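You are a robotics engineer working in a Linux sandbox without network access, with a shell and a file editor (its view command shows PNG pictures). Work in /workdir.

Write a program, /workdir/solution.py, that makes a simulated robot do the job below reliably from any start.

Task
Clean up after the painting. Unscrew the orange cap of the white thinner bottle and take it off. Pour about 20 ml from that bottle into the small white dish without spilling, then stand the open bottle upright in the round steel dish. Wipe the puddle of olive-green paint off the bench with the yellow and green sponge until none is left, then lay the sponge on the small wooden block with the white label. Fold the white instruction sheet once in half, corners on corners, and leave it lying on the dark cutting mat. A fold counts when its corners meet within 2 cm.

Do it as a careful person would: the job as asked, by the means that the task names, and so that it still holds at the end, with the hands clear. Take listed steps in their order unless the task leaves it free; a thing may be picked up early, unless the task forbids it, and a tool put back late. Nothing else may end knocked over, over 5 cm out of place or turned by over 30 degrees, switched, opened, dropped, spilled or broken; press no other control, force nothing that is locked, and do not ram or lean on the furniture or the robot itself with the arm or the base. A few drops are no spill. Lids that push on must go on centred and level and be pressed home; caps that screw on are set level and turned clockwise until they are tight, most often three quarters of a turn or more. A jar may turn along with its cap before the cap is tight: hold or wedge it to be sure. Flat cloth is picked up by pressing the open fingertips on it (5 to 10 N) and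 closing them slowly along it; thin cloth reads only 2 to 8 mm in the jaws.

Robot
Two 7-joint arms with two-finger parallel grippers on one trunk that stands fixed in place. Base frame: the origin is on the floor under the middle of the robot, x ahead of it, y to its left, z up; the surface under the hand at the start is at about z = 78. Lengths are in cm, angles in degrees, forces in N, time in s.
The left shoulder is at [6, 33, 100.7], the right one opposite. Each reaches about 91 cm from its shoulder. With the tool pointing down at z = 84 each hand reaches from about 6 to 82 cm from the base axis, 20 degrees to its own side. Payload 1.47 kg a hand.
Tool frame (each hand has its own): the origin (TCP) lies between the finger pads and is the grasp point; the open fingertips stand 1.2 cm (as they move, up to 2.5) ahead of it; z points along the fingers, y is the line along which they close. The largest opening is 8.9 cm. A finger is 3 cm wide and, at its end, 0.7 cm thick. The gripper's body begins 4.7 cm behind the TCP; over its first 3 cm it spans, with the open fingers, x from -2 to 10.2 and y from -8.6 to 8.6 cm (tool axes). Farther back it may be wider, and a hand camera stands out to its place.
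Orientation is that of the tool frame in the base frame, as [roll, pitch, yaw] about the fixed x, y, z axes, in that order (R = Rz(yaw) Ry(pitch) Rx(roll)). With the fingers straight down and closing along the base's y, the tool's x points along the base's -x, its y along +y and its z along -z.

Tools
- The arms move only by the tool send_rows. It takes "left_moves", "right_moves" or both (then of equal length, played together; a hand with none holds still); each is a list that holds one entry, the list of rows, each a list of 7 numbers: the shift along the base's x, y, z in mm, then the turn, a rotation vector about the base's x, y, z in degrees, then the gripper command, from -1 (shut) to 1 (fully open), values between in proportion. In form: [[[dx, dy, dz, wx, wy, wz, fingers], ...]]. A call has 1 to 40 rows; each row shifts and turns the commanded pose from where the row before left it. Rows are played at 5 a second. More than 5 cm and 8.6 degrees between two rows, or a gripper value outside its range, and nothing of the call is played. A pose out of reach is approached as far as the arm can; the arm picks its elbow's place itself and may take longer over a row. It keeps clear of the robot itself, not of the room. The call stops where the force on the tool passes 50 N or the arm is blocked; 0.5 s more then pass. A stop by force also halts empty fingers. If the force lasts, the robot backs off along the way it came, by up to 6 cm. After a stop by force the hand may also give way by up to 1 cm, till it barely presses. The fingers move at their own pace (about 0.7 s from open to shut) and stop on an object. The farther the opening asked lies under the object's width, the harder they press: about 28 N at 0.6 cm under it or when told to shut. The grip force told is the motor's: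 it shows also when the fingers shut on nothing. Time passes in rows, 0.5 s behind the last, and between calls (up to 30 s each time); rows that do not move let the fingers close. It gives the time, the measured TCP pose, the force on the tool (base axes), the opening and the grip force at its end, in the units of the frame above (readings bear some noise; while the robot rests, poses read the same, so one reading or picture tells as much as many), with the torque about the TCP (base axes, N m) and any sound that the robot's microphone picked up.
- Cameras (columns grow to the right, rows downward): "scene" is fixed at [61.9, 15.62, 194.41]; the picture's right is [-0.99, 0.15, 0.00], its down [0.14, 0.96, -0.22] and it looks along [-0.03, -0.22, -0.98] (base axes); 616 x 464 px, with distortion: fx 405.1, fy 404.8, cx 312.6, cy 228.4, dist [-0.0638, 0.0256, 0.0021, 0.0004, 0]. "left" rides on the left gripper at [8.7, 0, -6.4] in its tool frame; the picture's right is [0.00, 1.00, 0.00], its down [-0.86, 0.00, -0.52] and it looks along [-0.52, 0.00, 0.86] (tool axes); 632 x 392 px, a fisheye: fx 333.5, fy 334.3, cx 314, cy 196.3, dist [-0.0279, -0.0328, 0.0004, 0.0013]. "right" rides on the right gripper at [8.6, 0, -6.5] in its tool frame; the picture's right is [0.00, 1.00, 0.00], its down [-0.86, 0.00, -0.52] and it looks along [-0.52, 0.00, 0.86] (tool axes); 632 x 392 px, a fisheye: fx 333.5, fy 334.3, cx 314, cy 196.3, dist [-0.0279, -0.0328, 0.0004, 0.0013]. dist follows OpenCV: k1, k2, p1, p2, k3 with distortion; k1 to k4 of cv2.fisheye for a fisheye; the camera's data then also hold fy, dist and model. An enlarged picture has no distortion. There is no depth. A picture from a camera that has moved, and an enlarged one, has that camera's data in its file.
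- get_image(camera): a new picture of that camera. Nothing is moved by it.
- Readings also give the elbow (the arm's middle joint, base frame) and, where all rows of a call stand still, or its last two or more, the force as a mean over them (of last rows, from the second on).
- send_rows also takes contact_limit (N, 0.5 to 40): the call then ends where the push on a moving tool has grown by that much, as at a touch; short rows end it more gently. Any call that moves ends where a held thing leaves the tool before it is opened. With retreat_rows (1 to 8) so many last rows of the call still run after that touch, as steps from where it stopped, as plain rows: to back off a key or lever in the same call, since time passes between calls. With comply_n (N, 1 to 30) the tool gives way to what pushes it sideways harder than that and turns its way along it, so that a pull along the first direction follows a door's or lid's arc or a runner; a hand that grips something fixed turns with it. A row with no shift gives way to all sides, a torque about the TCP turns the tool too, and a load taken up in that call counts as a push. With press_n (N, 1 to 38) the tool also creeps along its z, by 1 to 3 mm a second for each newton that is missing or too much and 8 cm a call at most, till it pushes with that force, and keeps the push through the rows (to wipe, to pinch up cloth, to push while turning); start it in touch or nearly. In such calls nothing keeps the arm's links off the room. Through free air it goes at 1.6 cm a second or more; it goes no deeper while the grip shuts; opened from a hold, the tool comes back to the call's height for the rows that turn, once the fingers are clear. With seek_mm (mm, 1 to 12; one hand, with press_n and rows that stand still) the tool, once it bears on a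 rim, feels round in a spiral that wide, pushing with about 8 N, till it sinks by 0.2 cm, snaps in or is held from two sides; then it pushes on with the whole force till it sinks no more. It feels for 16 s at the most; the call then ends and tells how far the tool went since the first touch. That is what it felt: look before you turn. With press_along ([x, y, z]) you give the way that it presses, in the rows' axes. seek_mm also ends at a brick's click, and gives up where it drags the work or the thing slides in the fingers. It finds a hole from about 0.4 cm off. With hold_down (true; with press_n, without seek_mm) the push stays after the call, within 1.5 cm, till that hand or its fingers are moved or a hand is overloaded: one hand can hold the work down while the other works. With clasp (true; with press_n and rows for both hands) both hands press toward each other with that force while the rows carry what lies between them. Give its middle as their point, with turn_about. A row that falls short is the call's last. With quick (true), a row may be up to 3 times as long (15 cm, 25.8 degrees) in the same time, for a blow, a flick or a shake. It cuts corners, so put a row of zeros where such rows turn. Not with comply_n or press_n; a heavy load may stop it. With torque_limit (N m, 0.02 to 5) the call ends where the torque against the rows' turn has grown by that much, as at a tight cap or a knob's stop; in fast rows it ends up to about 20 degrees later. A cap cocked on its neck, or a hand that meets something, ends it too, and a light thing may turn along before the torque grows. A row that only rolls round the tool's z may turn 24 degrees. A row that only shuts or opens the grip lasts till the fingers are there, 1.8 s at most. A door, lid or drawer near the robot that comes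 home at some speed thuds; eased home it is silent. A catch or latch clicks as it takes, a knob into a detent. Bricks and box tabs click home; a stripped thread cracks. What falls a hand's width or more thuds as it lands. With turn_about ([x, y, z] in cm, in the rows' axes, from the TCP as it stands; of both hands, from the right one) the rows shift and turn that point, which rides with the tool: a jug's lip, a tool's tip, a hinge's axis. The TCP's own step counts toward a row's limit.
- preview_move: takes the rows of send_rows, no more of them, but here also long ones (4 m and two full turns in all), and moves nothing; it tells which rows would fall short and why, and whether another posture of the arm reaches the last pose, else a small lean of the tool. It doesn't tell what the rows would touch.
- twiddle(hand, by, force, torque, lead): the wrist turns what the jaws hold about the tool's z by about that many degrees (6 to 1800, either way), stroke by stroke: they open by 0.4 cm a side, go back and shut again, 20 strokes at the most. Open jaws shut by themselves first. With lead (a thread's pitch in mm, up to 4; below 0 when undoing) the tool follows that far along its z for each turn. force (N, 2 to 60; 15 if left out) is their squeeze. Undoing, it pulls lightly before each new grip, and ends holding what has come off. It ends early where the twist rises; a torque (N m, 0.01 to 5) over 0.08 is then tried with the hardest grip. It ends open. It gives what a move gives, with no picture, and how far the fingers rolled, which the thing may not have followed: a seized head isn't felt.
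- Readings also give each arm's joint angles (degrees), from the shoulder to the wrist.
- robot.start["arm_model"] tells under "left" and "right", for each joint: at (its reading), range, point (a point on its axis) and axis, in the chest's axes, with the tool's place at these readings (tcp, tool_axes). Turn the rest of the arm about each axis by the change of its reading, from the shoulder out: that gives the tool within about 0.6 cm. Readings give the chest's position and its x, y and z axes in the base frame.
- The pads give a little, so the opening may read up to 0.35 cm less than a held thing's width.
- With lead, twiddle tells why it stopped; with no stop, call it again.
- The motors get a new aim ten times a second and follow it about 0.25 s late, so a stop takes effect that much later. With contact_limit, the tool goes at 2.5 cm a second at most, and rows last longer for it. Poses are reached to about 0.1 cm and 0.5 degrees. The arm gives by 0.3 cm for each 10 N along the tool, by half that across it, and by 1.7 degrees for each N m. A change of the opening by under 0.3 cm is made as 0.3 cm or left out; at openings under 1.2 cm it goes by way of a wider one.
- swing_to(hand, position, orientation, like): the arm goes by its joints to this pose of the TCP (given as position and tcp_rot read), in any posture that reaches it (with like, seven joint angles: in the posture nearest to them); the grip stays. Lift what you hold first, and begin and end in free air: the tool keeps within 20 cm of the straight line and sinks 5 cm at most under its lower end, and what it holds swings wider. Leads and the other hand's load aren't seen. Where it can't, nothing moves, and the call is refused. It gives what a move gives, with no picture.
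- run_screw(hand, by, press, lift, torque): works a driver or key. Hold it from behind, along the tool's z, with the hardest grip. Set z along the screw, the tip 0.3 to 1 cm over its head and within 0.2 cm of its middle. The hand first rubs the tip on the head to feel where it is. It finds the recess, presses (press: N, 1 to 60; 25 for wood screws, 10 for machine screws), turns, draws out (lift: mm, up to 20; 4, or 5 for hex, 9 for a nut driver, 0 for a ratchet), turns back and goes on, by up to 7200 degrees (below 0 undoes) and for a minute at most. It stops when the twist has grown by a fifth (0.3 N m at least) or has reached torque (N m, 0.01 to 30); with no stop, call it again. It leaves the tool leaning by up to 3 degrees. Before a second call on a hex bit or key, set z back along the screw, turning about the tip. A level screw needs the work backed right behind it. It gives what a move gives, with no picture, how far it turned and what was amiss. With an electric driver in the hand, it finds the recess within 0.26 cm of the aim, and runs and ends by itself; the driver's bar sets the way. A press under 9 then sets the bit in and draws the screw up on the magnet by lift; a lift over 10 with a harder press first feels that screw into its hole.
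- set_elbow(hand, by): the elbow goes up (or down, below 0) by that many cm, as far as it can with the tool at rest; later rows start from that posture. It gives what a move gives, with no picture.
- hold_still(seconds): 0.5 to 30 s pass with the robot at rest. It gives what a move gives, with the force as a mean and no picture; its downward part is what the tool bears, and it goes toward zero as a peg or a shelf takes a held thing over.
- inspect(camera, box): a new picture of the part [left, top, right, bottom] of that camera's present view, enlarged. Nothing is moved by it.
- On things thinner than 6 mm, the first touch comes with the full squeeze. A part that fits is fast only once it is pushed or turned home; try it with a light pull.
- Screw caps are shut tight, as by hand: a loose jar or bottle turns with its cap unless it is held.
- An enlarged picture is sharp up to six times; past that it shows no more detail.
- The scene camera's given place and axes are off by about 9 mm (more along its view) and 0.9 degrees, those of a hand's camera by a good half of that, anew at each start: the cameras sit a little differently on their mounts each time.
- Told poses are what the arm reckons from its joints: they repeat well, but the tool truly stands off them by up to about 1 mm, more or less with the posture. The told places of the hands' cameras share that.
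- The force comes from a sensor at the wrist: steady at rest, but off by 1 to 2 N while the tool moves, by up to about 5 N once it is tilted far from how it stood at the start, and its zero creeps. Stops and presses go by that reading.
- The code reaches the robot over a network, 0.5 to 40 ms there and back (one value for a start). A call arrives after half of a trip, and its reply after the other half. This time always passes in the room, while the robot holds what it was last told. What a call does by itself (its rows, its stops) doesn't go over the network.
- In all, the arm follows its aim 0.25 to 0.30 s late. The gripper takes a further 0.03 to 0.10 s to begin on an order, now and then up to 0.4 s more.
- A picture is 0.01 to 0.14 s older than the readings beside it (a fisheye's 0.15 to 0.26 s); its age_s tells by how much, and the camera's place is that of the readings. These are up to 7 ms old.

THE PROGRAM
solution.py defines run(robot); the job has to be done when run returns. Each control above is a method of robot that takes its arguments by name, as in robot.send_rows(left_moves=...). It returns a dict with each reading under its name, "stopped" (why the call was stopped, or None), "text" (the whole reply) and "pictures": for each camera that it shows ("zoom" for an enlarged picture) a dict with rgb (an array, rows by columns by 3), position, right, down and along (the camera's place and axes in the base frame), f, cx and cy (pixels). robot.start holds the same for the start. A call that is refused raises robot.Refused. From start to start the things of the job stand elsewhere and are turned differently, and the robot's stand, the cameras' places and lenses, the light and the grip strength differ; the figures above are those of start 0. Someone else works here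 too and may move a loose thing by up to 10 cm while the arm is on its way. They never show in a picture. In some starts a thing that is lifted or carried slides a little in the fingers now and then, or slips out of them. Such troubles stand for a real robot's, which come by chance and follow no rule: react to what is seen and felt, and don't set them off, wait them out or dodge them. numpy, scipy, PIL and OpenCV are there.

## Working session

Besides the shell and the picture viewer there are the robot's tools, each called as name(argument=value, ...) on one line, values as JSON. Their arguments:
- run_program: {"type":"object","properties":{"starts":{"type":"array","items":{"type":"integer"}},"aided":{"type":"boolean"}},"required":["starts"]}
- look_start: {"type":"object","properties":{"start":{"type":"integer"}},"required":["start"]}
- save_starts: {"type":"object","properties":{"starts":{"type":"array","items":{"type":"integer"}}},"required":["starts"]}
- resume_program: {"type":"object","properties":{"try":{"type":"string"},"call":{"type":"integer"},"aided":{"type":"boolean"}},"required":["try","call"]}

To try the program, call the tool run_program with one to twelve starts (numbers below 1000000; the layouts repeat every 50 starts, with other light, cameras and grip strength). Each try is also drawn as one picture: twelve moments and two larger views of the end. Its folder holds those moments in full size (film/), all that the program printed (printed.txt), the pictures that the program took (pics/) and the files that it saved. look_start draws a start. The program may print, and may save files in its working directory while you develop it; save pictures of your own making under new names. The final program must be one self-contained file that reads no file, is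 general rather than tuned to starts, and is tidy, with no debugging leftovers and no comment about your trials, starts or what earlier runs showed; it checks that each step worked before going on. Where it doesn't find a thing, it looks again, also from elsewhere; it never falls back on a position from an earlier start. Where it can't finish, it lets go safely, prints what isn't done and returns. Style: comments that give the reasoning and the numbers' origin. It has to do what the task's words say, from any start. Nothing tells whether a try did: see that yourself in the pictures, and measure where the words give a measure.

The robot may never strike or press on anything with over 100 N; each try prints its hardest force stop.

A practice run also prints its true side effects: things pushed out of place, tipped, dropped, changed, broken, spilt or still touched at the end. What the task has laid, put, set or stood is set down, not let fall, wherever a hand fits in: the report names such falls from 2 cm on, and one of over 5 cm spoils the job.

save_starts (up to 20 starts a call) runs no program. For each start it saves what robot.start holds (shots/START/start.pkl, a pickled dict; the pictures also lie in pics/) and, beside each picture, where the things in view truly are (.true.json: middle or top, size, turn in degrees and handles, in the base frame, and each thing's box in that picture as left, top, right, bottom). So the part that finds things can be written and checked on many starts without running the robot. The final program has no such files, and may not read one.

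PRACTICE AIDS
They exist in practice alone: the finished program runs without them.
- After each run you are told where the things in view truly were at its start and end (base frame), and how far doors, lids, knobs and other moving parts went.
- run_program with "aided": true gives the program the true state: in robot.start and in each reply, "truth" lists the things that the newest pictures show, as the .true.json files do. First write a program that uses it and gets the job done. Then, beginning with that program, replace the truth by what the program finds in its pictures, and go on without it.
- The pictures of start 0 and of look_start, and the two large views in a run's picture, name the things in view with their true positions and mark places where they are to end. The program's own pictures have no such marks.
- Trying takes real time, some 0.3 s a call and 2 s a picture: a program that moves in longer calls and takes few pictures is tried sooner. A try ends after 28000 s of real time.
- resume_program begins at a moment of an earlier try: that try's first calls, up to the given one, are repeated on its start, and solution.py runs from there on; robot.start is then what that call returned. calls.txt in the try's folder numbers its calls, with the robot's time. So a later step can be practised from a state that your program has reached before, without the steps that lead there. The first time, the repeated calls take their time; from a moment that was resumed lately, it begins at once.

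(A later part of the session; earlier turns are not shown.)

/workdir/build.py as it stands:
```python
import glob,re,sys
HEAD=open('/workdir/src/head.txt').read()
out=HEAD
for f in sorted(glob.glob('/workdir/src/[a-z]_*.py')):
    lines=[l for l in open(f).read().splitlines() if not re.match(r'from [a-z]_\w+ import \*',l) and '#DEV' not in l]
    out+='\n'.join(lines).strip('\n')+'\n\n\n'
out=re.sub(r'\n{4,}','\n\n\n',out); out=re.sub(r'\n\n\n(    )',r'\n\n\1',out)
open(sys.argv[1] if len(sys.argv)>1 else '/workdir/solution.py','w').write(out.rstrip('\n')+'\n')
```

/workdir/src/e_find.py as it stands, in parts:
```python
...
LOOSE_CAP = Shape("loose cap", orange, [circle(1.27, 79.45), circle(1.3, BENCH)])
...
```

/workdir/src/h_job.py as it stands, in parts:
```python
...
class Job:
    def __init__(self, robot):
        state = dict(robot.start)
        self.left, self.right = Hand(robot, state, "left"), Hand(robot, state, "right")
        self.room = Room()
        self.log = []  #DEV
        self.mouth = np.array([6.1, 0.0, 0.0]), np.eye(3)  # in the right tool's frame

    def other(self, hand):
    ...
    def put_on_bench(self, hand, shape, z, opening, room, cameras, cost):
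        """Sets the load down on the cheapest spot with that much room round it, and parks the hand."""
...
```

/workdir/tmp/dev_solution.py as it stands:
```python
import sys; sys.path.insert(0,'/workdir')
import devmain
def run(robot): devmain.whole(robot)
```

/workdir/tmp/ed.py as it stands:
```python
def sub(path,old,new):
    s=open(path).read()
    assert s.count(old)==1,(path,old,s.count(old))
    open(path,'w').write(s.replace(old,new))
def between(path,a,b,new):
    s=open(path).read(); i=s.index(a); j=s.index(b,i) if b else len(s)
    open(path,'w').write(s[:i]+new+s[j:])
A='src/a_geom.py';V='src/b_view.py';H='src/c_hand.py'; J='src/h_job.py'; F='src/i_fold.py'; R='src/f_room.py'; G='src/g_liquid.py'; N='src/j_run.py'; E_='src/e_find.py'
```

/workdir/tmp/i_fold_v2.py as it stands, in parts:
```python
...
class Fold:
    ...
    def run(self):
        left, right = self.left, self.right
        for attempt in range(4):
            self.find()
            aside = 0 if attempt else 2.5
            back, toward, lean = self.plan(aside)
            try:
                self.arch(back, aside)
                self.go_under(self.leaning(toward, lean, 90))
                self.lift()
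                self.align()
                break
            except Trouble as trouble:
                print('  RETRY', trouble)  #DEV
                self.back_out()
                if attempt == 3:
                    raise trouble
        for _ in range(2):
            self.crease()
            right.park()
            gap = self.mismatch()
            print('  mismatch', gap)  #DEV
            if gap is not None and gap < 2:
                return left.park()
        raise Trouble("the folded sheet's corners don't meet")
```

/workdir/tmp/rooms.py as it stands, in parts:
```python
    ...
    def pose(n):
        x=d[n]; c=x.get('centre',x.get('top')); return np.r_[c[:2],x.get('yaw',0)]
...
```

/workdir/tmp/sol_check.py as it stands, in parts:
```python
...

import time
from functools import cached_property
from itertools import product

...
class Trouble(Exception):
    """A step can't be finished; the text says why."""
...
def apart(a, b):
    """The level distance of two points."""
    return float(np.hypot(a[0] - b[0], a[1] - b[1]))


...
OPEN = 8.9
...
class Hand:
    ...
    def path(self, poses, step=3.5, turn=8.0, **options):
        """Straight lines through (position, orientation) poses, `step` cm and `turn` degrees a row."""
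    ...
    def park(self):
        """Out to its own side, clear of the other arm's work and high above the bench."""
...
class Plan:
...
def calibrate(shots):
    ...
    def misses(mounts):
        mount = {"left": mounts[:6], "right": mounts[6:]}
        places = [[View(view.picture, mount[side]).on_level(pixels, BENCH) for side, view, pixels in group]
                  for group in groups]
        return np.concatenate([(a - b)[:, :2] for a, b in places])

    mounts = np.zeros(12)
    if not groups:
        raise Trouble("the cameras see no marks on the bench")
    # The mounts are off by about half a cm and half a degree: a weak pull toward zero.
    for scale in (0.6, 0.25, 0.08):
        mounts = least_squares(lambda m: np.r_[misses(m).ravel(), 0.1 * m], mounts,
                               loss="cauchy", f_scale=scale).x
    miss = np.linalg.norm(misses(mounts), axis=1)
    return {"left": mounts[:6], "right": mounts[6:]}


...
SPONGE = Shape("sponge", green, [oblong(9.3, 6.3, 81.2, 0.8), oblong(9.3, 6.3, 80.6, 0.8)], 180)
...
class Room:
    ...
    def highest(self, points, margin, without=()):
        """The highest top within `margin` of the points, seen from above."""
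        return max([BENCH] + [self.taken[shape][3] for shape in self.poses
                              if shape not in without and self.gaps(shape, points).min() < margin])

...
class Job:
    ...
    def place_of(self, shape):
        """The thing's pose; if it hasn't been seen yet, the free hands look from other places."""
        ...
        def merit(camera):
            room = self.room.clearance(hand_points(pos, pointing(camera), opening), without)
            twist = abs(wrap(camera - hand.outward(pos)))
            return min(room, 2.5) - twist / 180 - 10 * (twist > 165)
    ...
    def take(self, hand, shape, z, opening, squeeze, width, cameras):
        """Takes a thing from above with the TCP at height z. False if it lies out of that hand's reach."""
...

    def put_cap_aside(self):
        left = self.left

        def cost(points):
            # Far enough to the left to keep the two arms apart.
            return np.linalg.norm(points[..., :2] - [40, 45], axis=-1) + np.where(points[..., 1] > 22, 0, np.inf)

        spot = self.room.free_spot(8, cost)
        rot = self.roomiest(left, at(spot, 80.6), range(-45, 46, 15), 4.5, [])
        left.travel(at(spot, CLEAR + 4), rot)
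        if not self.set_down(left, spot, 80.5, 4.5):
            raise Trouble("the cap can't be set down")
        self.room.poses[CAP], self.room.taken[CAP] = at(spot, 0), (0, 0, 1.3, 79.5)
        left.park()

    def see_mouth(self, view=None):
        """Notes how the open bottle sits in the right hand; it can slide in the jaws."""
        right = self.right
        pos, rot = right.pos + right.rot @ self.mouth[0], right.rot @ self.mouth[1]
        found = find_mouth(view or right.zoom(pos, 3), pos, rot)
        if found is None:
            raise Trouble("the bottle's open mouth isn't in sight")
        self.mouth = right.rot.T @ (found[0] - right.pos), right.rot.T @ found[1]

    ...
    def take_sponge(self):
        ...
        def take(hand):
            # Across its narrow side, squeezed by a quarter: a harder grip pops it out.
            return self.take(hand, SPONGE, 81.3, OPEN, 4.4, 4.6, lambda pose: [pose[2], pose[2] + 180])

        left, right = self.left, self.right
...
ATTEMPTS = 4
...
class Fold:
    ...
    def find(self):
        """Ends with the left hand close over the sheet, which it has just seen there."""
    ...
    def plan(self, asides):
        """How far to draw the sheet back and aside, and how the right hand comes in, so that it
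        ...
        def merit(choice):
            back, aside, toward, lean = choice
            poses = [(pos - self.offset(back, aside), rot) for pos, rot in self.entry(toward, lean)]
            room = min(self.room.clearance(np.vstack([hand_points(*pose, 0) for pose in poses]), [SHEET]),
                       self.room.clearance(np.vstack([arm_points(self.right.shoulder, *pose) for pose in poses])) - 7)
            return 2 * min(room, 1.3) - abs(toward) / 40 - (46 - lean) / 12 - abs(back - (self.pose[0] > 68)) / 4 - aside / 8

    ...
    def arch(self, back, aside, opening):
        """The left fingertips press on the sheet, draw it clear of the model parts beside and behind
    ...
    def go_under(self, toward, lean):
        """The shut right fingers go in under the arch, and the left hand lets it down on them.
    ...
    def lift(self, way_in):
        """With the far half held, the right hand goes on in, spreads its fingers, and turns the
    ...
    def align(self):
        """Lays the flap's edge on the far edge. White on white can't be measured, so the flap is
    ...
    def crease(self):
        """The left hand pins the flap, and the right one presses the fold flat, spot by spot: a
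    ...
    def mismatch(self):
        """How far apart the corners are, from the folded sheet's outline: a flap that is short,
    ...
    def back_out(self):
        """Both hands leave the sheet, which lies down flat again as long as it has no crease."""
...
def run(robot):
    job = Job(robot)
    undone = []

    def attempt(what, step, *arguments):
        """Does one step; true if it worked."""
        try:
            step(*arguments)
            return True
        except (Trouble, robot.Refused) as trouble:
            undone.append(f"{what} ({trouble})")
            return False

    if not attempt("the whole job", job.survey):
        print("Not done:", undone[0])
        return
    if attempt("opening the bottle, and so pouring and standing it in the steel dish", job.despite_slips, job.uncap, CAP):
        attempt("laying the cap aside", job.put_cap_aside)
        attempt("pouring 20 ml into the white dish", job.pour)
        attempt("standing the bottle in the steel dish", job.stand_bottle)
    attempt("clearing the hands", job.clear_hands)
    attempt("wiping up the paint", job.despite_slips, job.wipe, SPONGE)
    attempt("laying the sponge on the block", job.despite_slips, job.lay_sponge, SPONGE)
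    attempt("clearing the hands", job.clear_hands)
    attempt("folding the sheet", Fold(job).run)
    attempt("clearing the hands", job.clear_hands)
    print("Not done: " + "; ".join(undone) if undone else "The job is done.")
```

```bash
cd /workdir; cat src/i_fold.py
```

```text
from h_job import *


# ------------------------------------------------------------------- the sheet

LENGTH, WIDTH = 29.7, 21.0  # A4
ATTEMPTS = 4


def steps_down(image, axis):
    """How far the light falls from the 0.3 cm before each cell (0.05 cm) to the 0.3 cm behind it.
    Paper against the mat gives the full 0.5, a printed line much less."""
    return np.clip(ndimage.correlate1d(image, np.r_[np.ones(6), 0, -np.ones(6)] / 6, axis), -0.1, 0.5)


def light_at(view, pose, along, across, turn):
    """The light on a grid round the far end of a sheet at `pose`, the grid turned by `turn`."""
    grid = np.dstack([*np.meshgrid(along, across, indexing="ij"), np.zeros((len(along), len(across)))])
    return view.sample(view.logs[..., 2], SHEET.placed(pose, grid @ matrix(Z * turn).T + [LENGTH / 2, 0, 78.35]))


def find_end(view, pose):
    """How far ahead the paper's far end lies against the dark mat, up to 4 cm either way from
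    where a sheet at `pose` has it, and how it is turned. None if it isn't seen."""
    along, turns = np.arange(-4.5, 4.5, 0.05), np.arange(-9, 9.1, 0.33)
    fronts = np.array([steps_down(light_at(view, pose, along, np.arange(-9, 9, 0.1), turn), 0).mean(1) for turn in turns])
    fronts = ndimage.gaussian_filter(fronts, 2.5)  # the clipped steps have flat tops
    best, row = np.unravel_index(np.argmax(fronts), fronts.shape)
    print('  end', fronts.max().round(2), along[row].round(2), turns[best].round(2))  #DEV
    return (along[row], turns[best]) if fronts.max() > 0.15 else None


def ending_at(pose, end, aside=0.0):
    """The pose of a sheet whose far end was found like that."""
    turn = pose[2] + end[1]
    return at(pose + LENGTH / 2 * heading(pose[2]) + matrix(Z * turn) @ [end[0] - LENGTH / 2, aside, 0], turn)


def printed(view, pose, end):
    """Whether that end shows the printed side, which has a frame line 0.7 cm inside its edge.
    The line dims the light by 0.15 or more; the blank back varies by under 0.01."""
    band = cv2.blur(light_at(view, pose, end[0] - np.arange(0.4, 1.4, 0.03), np.arange(-8, 8, 0.1), end[1]), (9, 1))
    print('  printed', np.median(np.median(band, 0) - band.min(0)))  #DEV
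    return np.median(np.median(band, 0) - band.min(0)) > 0.05


def refine_sheet(view, pose):
    """The sheet's pose from its far end and the sides there, as far as they are seen."""
    end = find_end(view, pose)
    if end is None:
        return pose
    across = np.arange(-14, 14, 0.05)
    strip = light_at(view, pose, end[0] - np.arange(0.3, 4, 0.1), across, end[1])
    lefts = ndimage.gaussian_filter1d(steps_down(strip, 1).mean(0), 2.5)
    rights = ndimage.gaussian_filter1d(steps_down(strip[:, ::-1], 1).mean(0)[::-1], 2.5)
    sides = (lefts[:, None] + rights) / 2 * (np.abs(across[:, None] - across - WIDTH - 0.2) < 0.8)
    left, right = np.unravel_index(np.argmax(sides), sides.shape)
    print('  sides', sides.max().round(2), across[left].round(2), across[right].round(2))  #DEV
    return ending_at(pose, end, (across[left] + across[right]) / 2 if sides.max() > 0.25 else 0)


class Fold:
    """Folds the near half of the sheet over onto the far half. A full pinch would crumple it, so
    the left hand only arches it, and the right one goes in under the arch and turns the half over.
    Places on the sheet are: along it from the near edge, left of its middle, up from the bench."""

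    def __init__(self, job):
        self.job, self.left, self.right, self.room = job, job.left, job.right, job.room
        self.pose = None

    def offset(self, along, left, up=0.0):
        return matrix(Z * self.pose[2]) @ [along, left, up]

    def place(self, along, left, up=0.0):
        return at(self.pose, BENCH) + self.offset(along - LENGTH / 2, left, up)

    def leaning(self, toward, lean, camera):
        """The tool leant toward an azimuth of the sheet, its camera that far round from there."""
        return pointing(self.pose[2] + toward + camera, lean, self.pose[2] + toward)

    def tips(self, place, rot, width=0.0):
        """The pose that has the middle of the fingertips at that place."""
        return self.place(*place) - rot[:, 2] * tip_ahead(width), rot

    def note(self, tag, *hands):  #DEV
        truth = [t for t in self.left.state.get('truth', []) if t['name'] == 'instruction sheet']  #DEV
        if 'truth' not in self.left.state: return  #DEV
        views = {hand.side: hand.look() for hand in hands}  #DEV
        truth = [t for t in self.left.state.get('truth', []) if t['name'] == 'instruction sheet']  #DEV
        corners = np.array(truth[0]['own_corners']) if truth else None  #DEV
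        self.job.log.append((tag, {side: (v.picture, getattr(self, side).mount, v.tone) for side, v in views.items()}, corners,  #DEV
                             self.pose.copy(), {h.side: (h.pos, h.rot, h.width, h.reading('elbow')) for h in (self.left, self.right)}))  #DEV
        if truth:  #DEV
            local = (corners - self.place(0, 0)) @ matrix(Z * self.pose[2])  #DEV
            print(' ', tag, local.round(1).tolist(), np.linalg.norm(corners[:2] - corners[:1:-1], axis=1))  #DEV

    def find(self):
        """Ends with the left hand close over the sheet, which it has just seen there."""
        left = self.left
        left.opening = OPEN
        for _ in range(4):
            pose = self.job.place_of(SHEET)
            self.pose = np.r_[pose[:2], wrap(pose[2], 180)]
            rot = self.leaning(0, 33, 0)  # the camera then looks straight down
            left.travel(*self.tips((11, 0, 22), rot, OPEN))
            left.move(*self.tips((11, 0, 14), rot, OPEN))
            seen = self.job.spot(left, SHEET)
            if apart(seen, pose) < 1.5 and abs(wrap(seen[2] - pose[2], 180)) < 5:
                self.pose = np.r_[seen[:2], wrap(seen[2], 180)]
                return
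        raise Trouble("the sheet doesn't stay in one place")

    def entry(self, toward, lean, side=0.0):
        """The poses of the shut right hand on its way under the near edge. Its fingers lie one on
        the other at first, 3 cm wide and 1.4 cm thick, and then roll to lie side by side. They go
        in by only 1.5 cm and then rise as the edge does: pushed in further, they would dent it."""
        blade, fork = self.leaning(toward, lean, 90), self.leaning(0, 40, 0)
        lead = 1.5 * np.sin(np.radians(toward))  # coming in aslant, one corner is ahead
        poses = [self.tips((along - abs(lead), side + lead, up), blade)
                 for along, up in ((-1.3, 0.7), (0.8, 0.7), (1.8, 1.3), (2.4, 2.8))]
        roll = turn_of(fork @ blade.T)
        for part in 0.25, 0.5, 0.75, 1:
            place = (2.4 + 0.3 * part - abs(lead) * (1 - part), (side + lead) * (1 - part), 2.8 + 0.9 * part)
            poses.append(self.tips(place, matrix(roll * part) @ blade))
        return poses + [self.tips((4.4, 0, 4.6), fork)]

    def plan(self, asides):
        """How far to draw the sheet back and aside, and how the right hand comes in, so that it
        stays clear of what stands in front. Best is straight on and as flat as the knuckles let it."""
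        def merit(choice):
            back, aside, toward, lean = choice
            poses = [(pos - self.offset(back, aside), rot) for pos, rot in self.entry(toward, lean)]
            room = min(self.room.clearance(np.vstack([hand_points(*pose, 0) for pose in poses]), [SHEET]),
                       self.room.clearance(np.vstack([arm_points(self.right.shoulder, *pose) for pose in poses])) - 7)
            return 2 * min(room, 1.3) - abs(toward) / 40 - (46 - lean) / 12 - abs(back - (self.pose[0] > 68)) / 4 - aside / 8

        choice = max(product((-1, 0, 1), asides, range(-40, 41, 10), (46, 42, 38)), key=merit)
        print('  plan', choice, merit(choice))  #DEV
        return choice

    def arch(self, back, aside, opening):
        """The left fingertips press on the sheet, draw it clear of the model parts beside and behind
        it, and close by 1.6 cm. That far from the edge the arch is wide there, and springs back flat."""
        left = self.left
        rot = self.leaning(0, 10, 0)
        left.path([self.tips((11, 0, up), rot, OPEN) for up in (8, 1.5)])
        unloaded = left.reading("moment")
        if not left.touch(3):
            raise Trouble("the left hand doesn't meet the sheet")
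        drag = self.offset(-back, -aside)
        left.shift(drag, step=0.5, press_n=3)
        self.pose = self.pose + drag
        self.room.poses[SHEET] = self.pose.copy()
        for _ in range(6):
            # Both fingertips have to bear: the torque tells how far off the middle the force acts.
            left.grip(OPEN, rows=3, press_n=8)
            axis = left.rot[:, 0]
            off = -100 * (left.reading("moment") - unloaded) @ axis / max(left.reading("force")[2], 1)
            if abs(off) < 1.5:
                break
            left.send([np.r_[0, 0, 0, axis * -0.8 * np.clip(off / 4.8, -1, 1)]], press_n=8)
        left.grip(opening, rows=5, press_n=8)

    def mouth(self, view):
        """Where the near edge stands highest over a finger's width, and how high."""
        sides, ups = np.arange(-4, 4.1, 0.25), np.arange(0.2, 3, 0.05)
        seen = view.sample(white(*view.tints), np.array([[self.place(0.4, side, up) for side in sides] for up in ups]))
        edge = ndimage.minimum_filter1d(seen, 7, 0, origin=-3) > 0.5  # glints on the bench are smaller
        heights = ndimage.median_filter(np.where(edge.any(0), ups[edge.argmax(0)], ups[-1]), 3)
        room = np.minimum(ndimage.minimum_filter1d(heights, 13), 2.2) - 0.05 * np.abs(sides)
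        best = 6 + np.argmax(room[6:-6])
        print('  mouth', heights[::4], sides[best], room[best])  #DEV
        return sides[best], room[best]

    def go_under(self, toward, lean):
        """The shut right fingers go in under the arch, and the left hand lets it down on them.
        Returns the rest of their way in."""
        left, right = self.left, self.right
        front, blade = self.entry(toward, lean)[0]
        right.opening = 0
        right.travel(front + self.offset(-4, 0, 17), blade)
        right.path([(front + self.offset(-1, 0, 6), blade), (front, blade)], step=2)
        side, height = self.mouth(right.look())
        self.note('arch', right)  #DEV
        if height < 1.5:  # their upper edge is 1.2 cm above the bench
            raise Trouble("the sheet doesn't arch")
        poses = self.entry(toward, lean, side)
        right.path(poses[:3], step=0.5)
        left.grip(OPEN, rows=3, press_n=5)
        return poses[3:]

    def press(self, place, rot, opening):
        """The left hand lets go of the sheet, if it holds it, and holds it down at another place."""
        left = self.left
        left.opening = opening
        left.travel(*self.tips(np.add(place, (0, 6, 8)), rot, opening))
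        left.call("set_elbow", hand="left", by=20)  # or the forearm would come down on the standing bottle
        left.move(*self.tips(np.add(place, (0, 0, 2.8)), rot, opening), step=1.5)
        if not left.touch(3.2, limit=4):
            raise Trouble("the left hand doesn't meet the sheet")
        left.shift(-0.4 * Z)  # the arm gives: this brings the force to about 6 N
        print('  press', left.reading('force'), left.reading('elbow'))  #DEV

    def let_go(self, along, left, up):
        self.left.path([(self.left.pos + 2 * Z, self.left.rot), (self.left.pos + self.offset(along, left, up), self.left.rot)], step=2)

    def lift(self, way_in):
        """With the far half held, the right hand goes on in, spreads its fingers, and turns the
        near half over on them."""
        left, right = self.left, self.right
        self.let_go(4, 2, 8)
        left.move(*self.tips((23, 6, 12), self.leaning(-20, 33, 0), OPEN))
        self.pose = refine_sheet(left.look(), self.pose)
        self.press((26.5, 7.3, 0), self.leaning(-68, 57, 0), 4.5)  # flat and from the side, out of the flap's way
        right.path(way_in[:-1], step=0.7)
        right.path(way_in[-1:], step=0.7)
        view = right.look()
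        fingers = right.pos + np.array([[[1.5, side, ahead] for side in (-0.4, -0.2, 0, 0.2, 0.4)] for ahead in (1.2, 1.6, 2.0)]) @ right.rot.T
        covered = view.sample(view.tints[2], fingers).max()
        print('  covered', covered, view.sample(view.tints[2], fingers).mean())  #DEV
        self.note('dived', right)  #DEV
        if covered < -0.7:  # the black fingers themselves are seen
            raise Trouble("the sheet doesn't lie on the right hand")
        fork = self.leaning(0, 40, 0)
        right.opening = OPEN
        right.move(*self.tips((4.9, 0, 4.8), fork, OPEN))
        right.grip(OPEN)
        # An arc round the middle of the sheet, a little too tight, so that the paper creeps up the fingers.
        right.path([self.tips(place, fork, OPEN) for place in ((6.5, 0, 5.3), (8.7, 0, 6.1), (11.3, 0, 7.3), (13.5, 0, 7.9))], step=1)
        self.note('top', right)  #DEV
        # Back from the parts behind the sheet; beyond x = 67 the hands would also be at full stretch.
        drag = self.offset(-max(self.pose[0] - 67, 1.5), 0)
        shift_both(left, right, drag)
        self.let_go(0, 12, 7)
        self.pose = self.room.poses[SHEET] = refine_sheet(left.look(), self.pose + drag)

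    def align(self):
        """Lays the flap's edge on the far edge. White on white can't be measured, so the flap is
        first drawn too far, till its edge shows against the dark mat."""
        right = self.right
        # At this height the fingers' lower edges are 0.6 cm over the mat. The flap springs against
        # them and goes along; any higher it would slip, any lower the whole sheet would go.
        fork, low = self.leaning(0, 40, 0), 1.85
        right.path([self.tips(place, fork, OPEN) for place in ((16.5, 0, 7.7), (18.7, 0, 6.3), (20, 0, 4.5), (20.5, 0, low))], step=1)
        self.note('down', right)  #DEV
        along = 22.0  # the flap reaches 2 to 7 cm past the fingertips
        for _ in range(9):
            right.move(*self.tips((along, 0, low), fork, OPEN), step=1)
            view = right.look()
            end = find_end(view, self.pose)
            self.note('laid', right)  #DEV
            if end is None:
                raise Trouble("the sheet's far end is out of sight")
            ahead, turn = end
            if printed(view, self.pose, end):
                # Still the lower half's end. If that has gone ahead, the whole sheet slides: ease off.
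                self.pose = self.room.poses[SHEET] = ending_at(self.pose, end)
                along, low = along - ahead, low + 0.2 * (ahead > 0.7)
            elif ahead - abs(np.radians(turn)) * WIDTH / 2 > 0.5:
                break
            along += 1.25
        else:
            raise Trouble("the flap doesn't come over")
        # A flap that lies askew has swung about the fold. Creasing lets out another 0.5 cm of it.
        right.move(*self.tips((along - ahead - 0.5, -0.17 * turn, low), matrix(-Z * turn) @ fork, OPEN), step=0.5)
        self.note('final', right)  #DEV
        if not right.touch(3):
            raise Trouble("the right hand doesn't meet the flap")

    def crease(self):
        """The left hand pins the flap, and the right one presses the fold flat, spot by spot: a
        stroke along it would drag the paper."""
        right = self.right
        self.press((27.3, 7.5, 0), self.leaning(-60, 40, 90), 0.0)
        right.shift(self.offset(-2, -2, 5), step=1.5)
        thumb = self.leaning(0, 25, 90)
        right.opening = 0
        right.move(*self.tips((17.5, -2, 8), thumb))
        # First 2 cm from the fold, which gathers the loop there, then on the fold itself.
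        for along, side in [(17.2, side) for side in (0, 6, -6)] + [(15.8, side) for side in (-9, -6, -3, 0, 3, 6)]:
            high = 5 if along > 17 else 3
            right.path([(right.pos + Z * max(BENCH + 5 - right.pos[2], 0), thumb), self.tips((along + 0.7, side, high), thumb),
                        self.tips((along, side, 0.9), thumb)], step=1.5)
            right.move(*self.tips((along, side, -0.1), thumb), step=0.5)
            print('  dab', along, side, right.reading('force'))  #DEV
        right.shift(3 * Z)
        self.let_go(0, 8, 10)
        right.shift(self.offset(0, -10, 12))

    def mismatch(self):
        """How far apart the corners are, from the folded sheet's outline: a flap that is short,
        long or askew leaves it longer by half as much. None if no folded sheet is seen."""
        left = self.left
        left.opening = OPEN
        left.travel(*vantage(self.place(22, 0), 34, self.leaning(-10, 31, 0)))
        view = left.look()
        self.note('end', left)  #DEV
        far, near = find_end(view, self.pose), find_end(view, at(self.place(LENGTH, 0), self.pose[2] + 180))
        if far is None or near is None:
            return None
        return 2 * abs(far[0] + near[0] + 0.1) + np.radians(abs(far[1] - near[1])) * WIDTH

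    def back_out(self):
        """Both hands leave the sheet, which lies down flat again as long as it has no crease."""
        left, right = self.left, self.right
        if right.pos[2] < CLEAR:
            along = (right.pos - self.place(0, 0)) @ heading(self.pose[2])
            right.shift(self.offset(-5, 0, 4) if along < 8 else self.offset(0, 0, 10), step=1.5)
        left.shift(2 * Z)
        left.rise(CLEAR)
        right.park()

    def run(self):
        left, right = self.left, self.right
        for attempt in range(ATTEMPTS):
            self.find()
            back, aside, toward, lean = self.plan([0] if attempt else [2.5, 4])
            try:
                self.arch(back, aside, 7.3 - 0.2 * attempt)
                self.lift(self.go_under(toward, lean))
                self.align()
                break
            except Trouble as trouble:
                print('  RETRY', trouble)  #DEV
                self.back_out()
                if attempt == ATTEMPTS - 1:
                    raise trouble
        for _ in range(2):
            self.crease()
            right.park()
            gap = self.mismatch()
            print('  mismatch', gap)  #DEV
            if gap is not None and gap < 2:
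                return left.park()
        raise Trouble("the folded sheet's corners don't meet")
```

```bash
cd /workdir; cat > tmp/e1.py <<'EOF'
import sys; sys.path.insert(0,'tmp')
from ed import *
between(J,"    def put_cap_aside(self):","    def see_mouth(",'''    def put_cap_aside(self):
        """Lays the cap far enough to the left to keep the two arms apart."""
        def cost(points):
            return np.linalg.norm(points[..., :2] - [40, 45], axis=-1) + np.where(points[..., 1] > 22, 0, np.inf)

        left = self.left
        if left.carrying or self.take(left, LOOSE_CAP, 80.8, 5.5, 0, 2.56, lambda pose: range(0, 360, 15)):
            self.put_on_bench(left, LOOSE_CAP, 80.5, 4.5, 8, range(-45, 46, 15), cost)

    def free_left_hand(self):
        """Puts the cap away. One that slips out is left where it falls till the open bottle stands."""
        with suppress(Slipped):
            if self.left.carrying:
                return self.put_cap_aside()
        self.cap_fell = True
        self.left.park()

''')
sub(J,"        self.log = []  #DEV\n","        self.log = []  #DEV\n        self.cap_fell = False\n")
sub(A,"import time\n","import time\nfrom contextlib import suppress\n")
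sub(N,'''        attempt("laying the cap aside", job.put_cap_aside)
''','''        attempt("laying the cap aside", job.free_left_hand)
''')
sub(N,'''    attempt("clearing the hands", job.clear_hands)
    attempt("wiping up''','''    attempt("clearing the hands", job.clear_hands)
    if job.cap_fell:
        attempt("picking up the fallen cap", job.despite_slips, job.put_cap_aside, LOOSE_CAP)
    attempt("wiping up''')
sub(J,'''            # Across its narrow side, squeezed by a quarter: a harder grip pops it out.
            return self.take(hand, SPONGE, 81.3, OPEN, 4.4, 4.6, lambda pose: [pose[2], pose[2] + 180])''','''            # Across its narrow side, squeezed by a quarter: a harder grip pops it out.
            z = 3.3 + self.room.highest(self.place_of(SPONGE), 0, [SPONGE])
            return self.take(hand, SPONGE, z, OPEN, 4.4, 4.6, lambda pose: [pose[2], pose[2] + 180])''')
sub(F,'''        left, right = self.left, self.right
        for attempt in range(ATTEMPTS):
            self.find()
            back, aside, toward, lean = self.plan([0] if attempt else [2.5, 4])
            try:
                self.arch(back, aside, 7.3 - 0.2 * attempt)
                self.lift(self.go_under(toward, lean))
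                self.align()
                break
            except Trouble as trouble:
                print('  RETRY', trouble)  #DEV
                self.back_out()
                if attempt == ATTEMPTS - 1:
                    raise trouble
        for _ in range(2):
            self.crease()
            right.park()
            gap = self.mismatch()
            print('  mismatch', gap)  #DEV
            if gap is not None and gap < 2:
                return left.park()
        raise Trouble("the folded sheet's corners don't meet")''','''        for attempt in range(4):
            self.find()
            back, aside, toward, lean = self.plan([0] if attempt else [2.5, 4])
            try:
                self.arch(back, aside, 7.3 - 0.2 * attempt)
                self.lift(self.go_under(toward, lean))
                self.align()
                break
            except Trouble:
                print('  RETRY', sys.exc_info()[1])  #DEV
                self.back_out()
        else:
            raise Trouble("the near half doesn't come over")
        for _ in range(2):
            self.crease()
            self.right.park()
            gap = self.mismatch()
            print('  mismatch', gap)  #DEV
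            if gap is not None and gap < 2:
                return self.left.park()
        raise Trouble("the folded sheet's corners don't meet")''')
sub(F,"ATTEMPTS = 4\n","")
sub(F,'''        choice = max(product((-1, 0, 1), asides, range(-40, 41, 10), (46, 42, 38)), key=merit)
        print('  plan', choice, merit(choice))  #DEV
        return choice
''','''        return max(product((-1, 0, 1), asides, range(-40, 41, 10), (46, 42, 38)), key=merit)
''')
sub(F,'''            try:
                self.arch(back''','''            print('  plan', back, aside, toward, lean)  #DEV
            try:
                self.arch(back''')
sub('src/d_calib.py',"    miss = np.linalg.norm(misses(mounts), axis=1)\n","    miss = np.linalg.norm(misses(mounts), axis=1)  #DEV\n")
EOF
python tmp/e1.py && python build.py tmp/sol_check.py && cd tmp && python -c "import sol_check; print('ok')" && cd .. && python -c "import devmain, j_run; print('ok')" && cat tmp/wl.sh && cp tmp/dev_solution.py solution.py; nproc
```

```text
ok
ok
#!/bin/bash
# wl.sh RUN [extra exclude]: compact whole-job logs
for d in /workdir/runs/$1_start*; do echo "== $(basename $d)"; grep -v -E "  found |calib|changed by as much|  dab|  press|  end 0|  mouth|DONE|  hold|set down True|twiddle|sides|covered|printed|tilt [0-9.]* 0.0 0.0|${2:-zzzz}" $d/log.txt | sed 's/np.float64//g; s/array//g; s/[][,]/ /g; s/\(\.[0-9][0-9]\)[0-9]*/\1/g; s/  */ /g' | cut -c1-170 | awk '/^ tilt/{printf "%s|%s|%s ",$2,$3,$4; t=1; next} {if(t)print ""; t=0; print}'; done
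2
```

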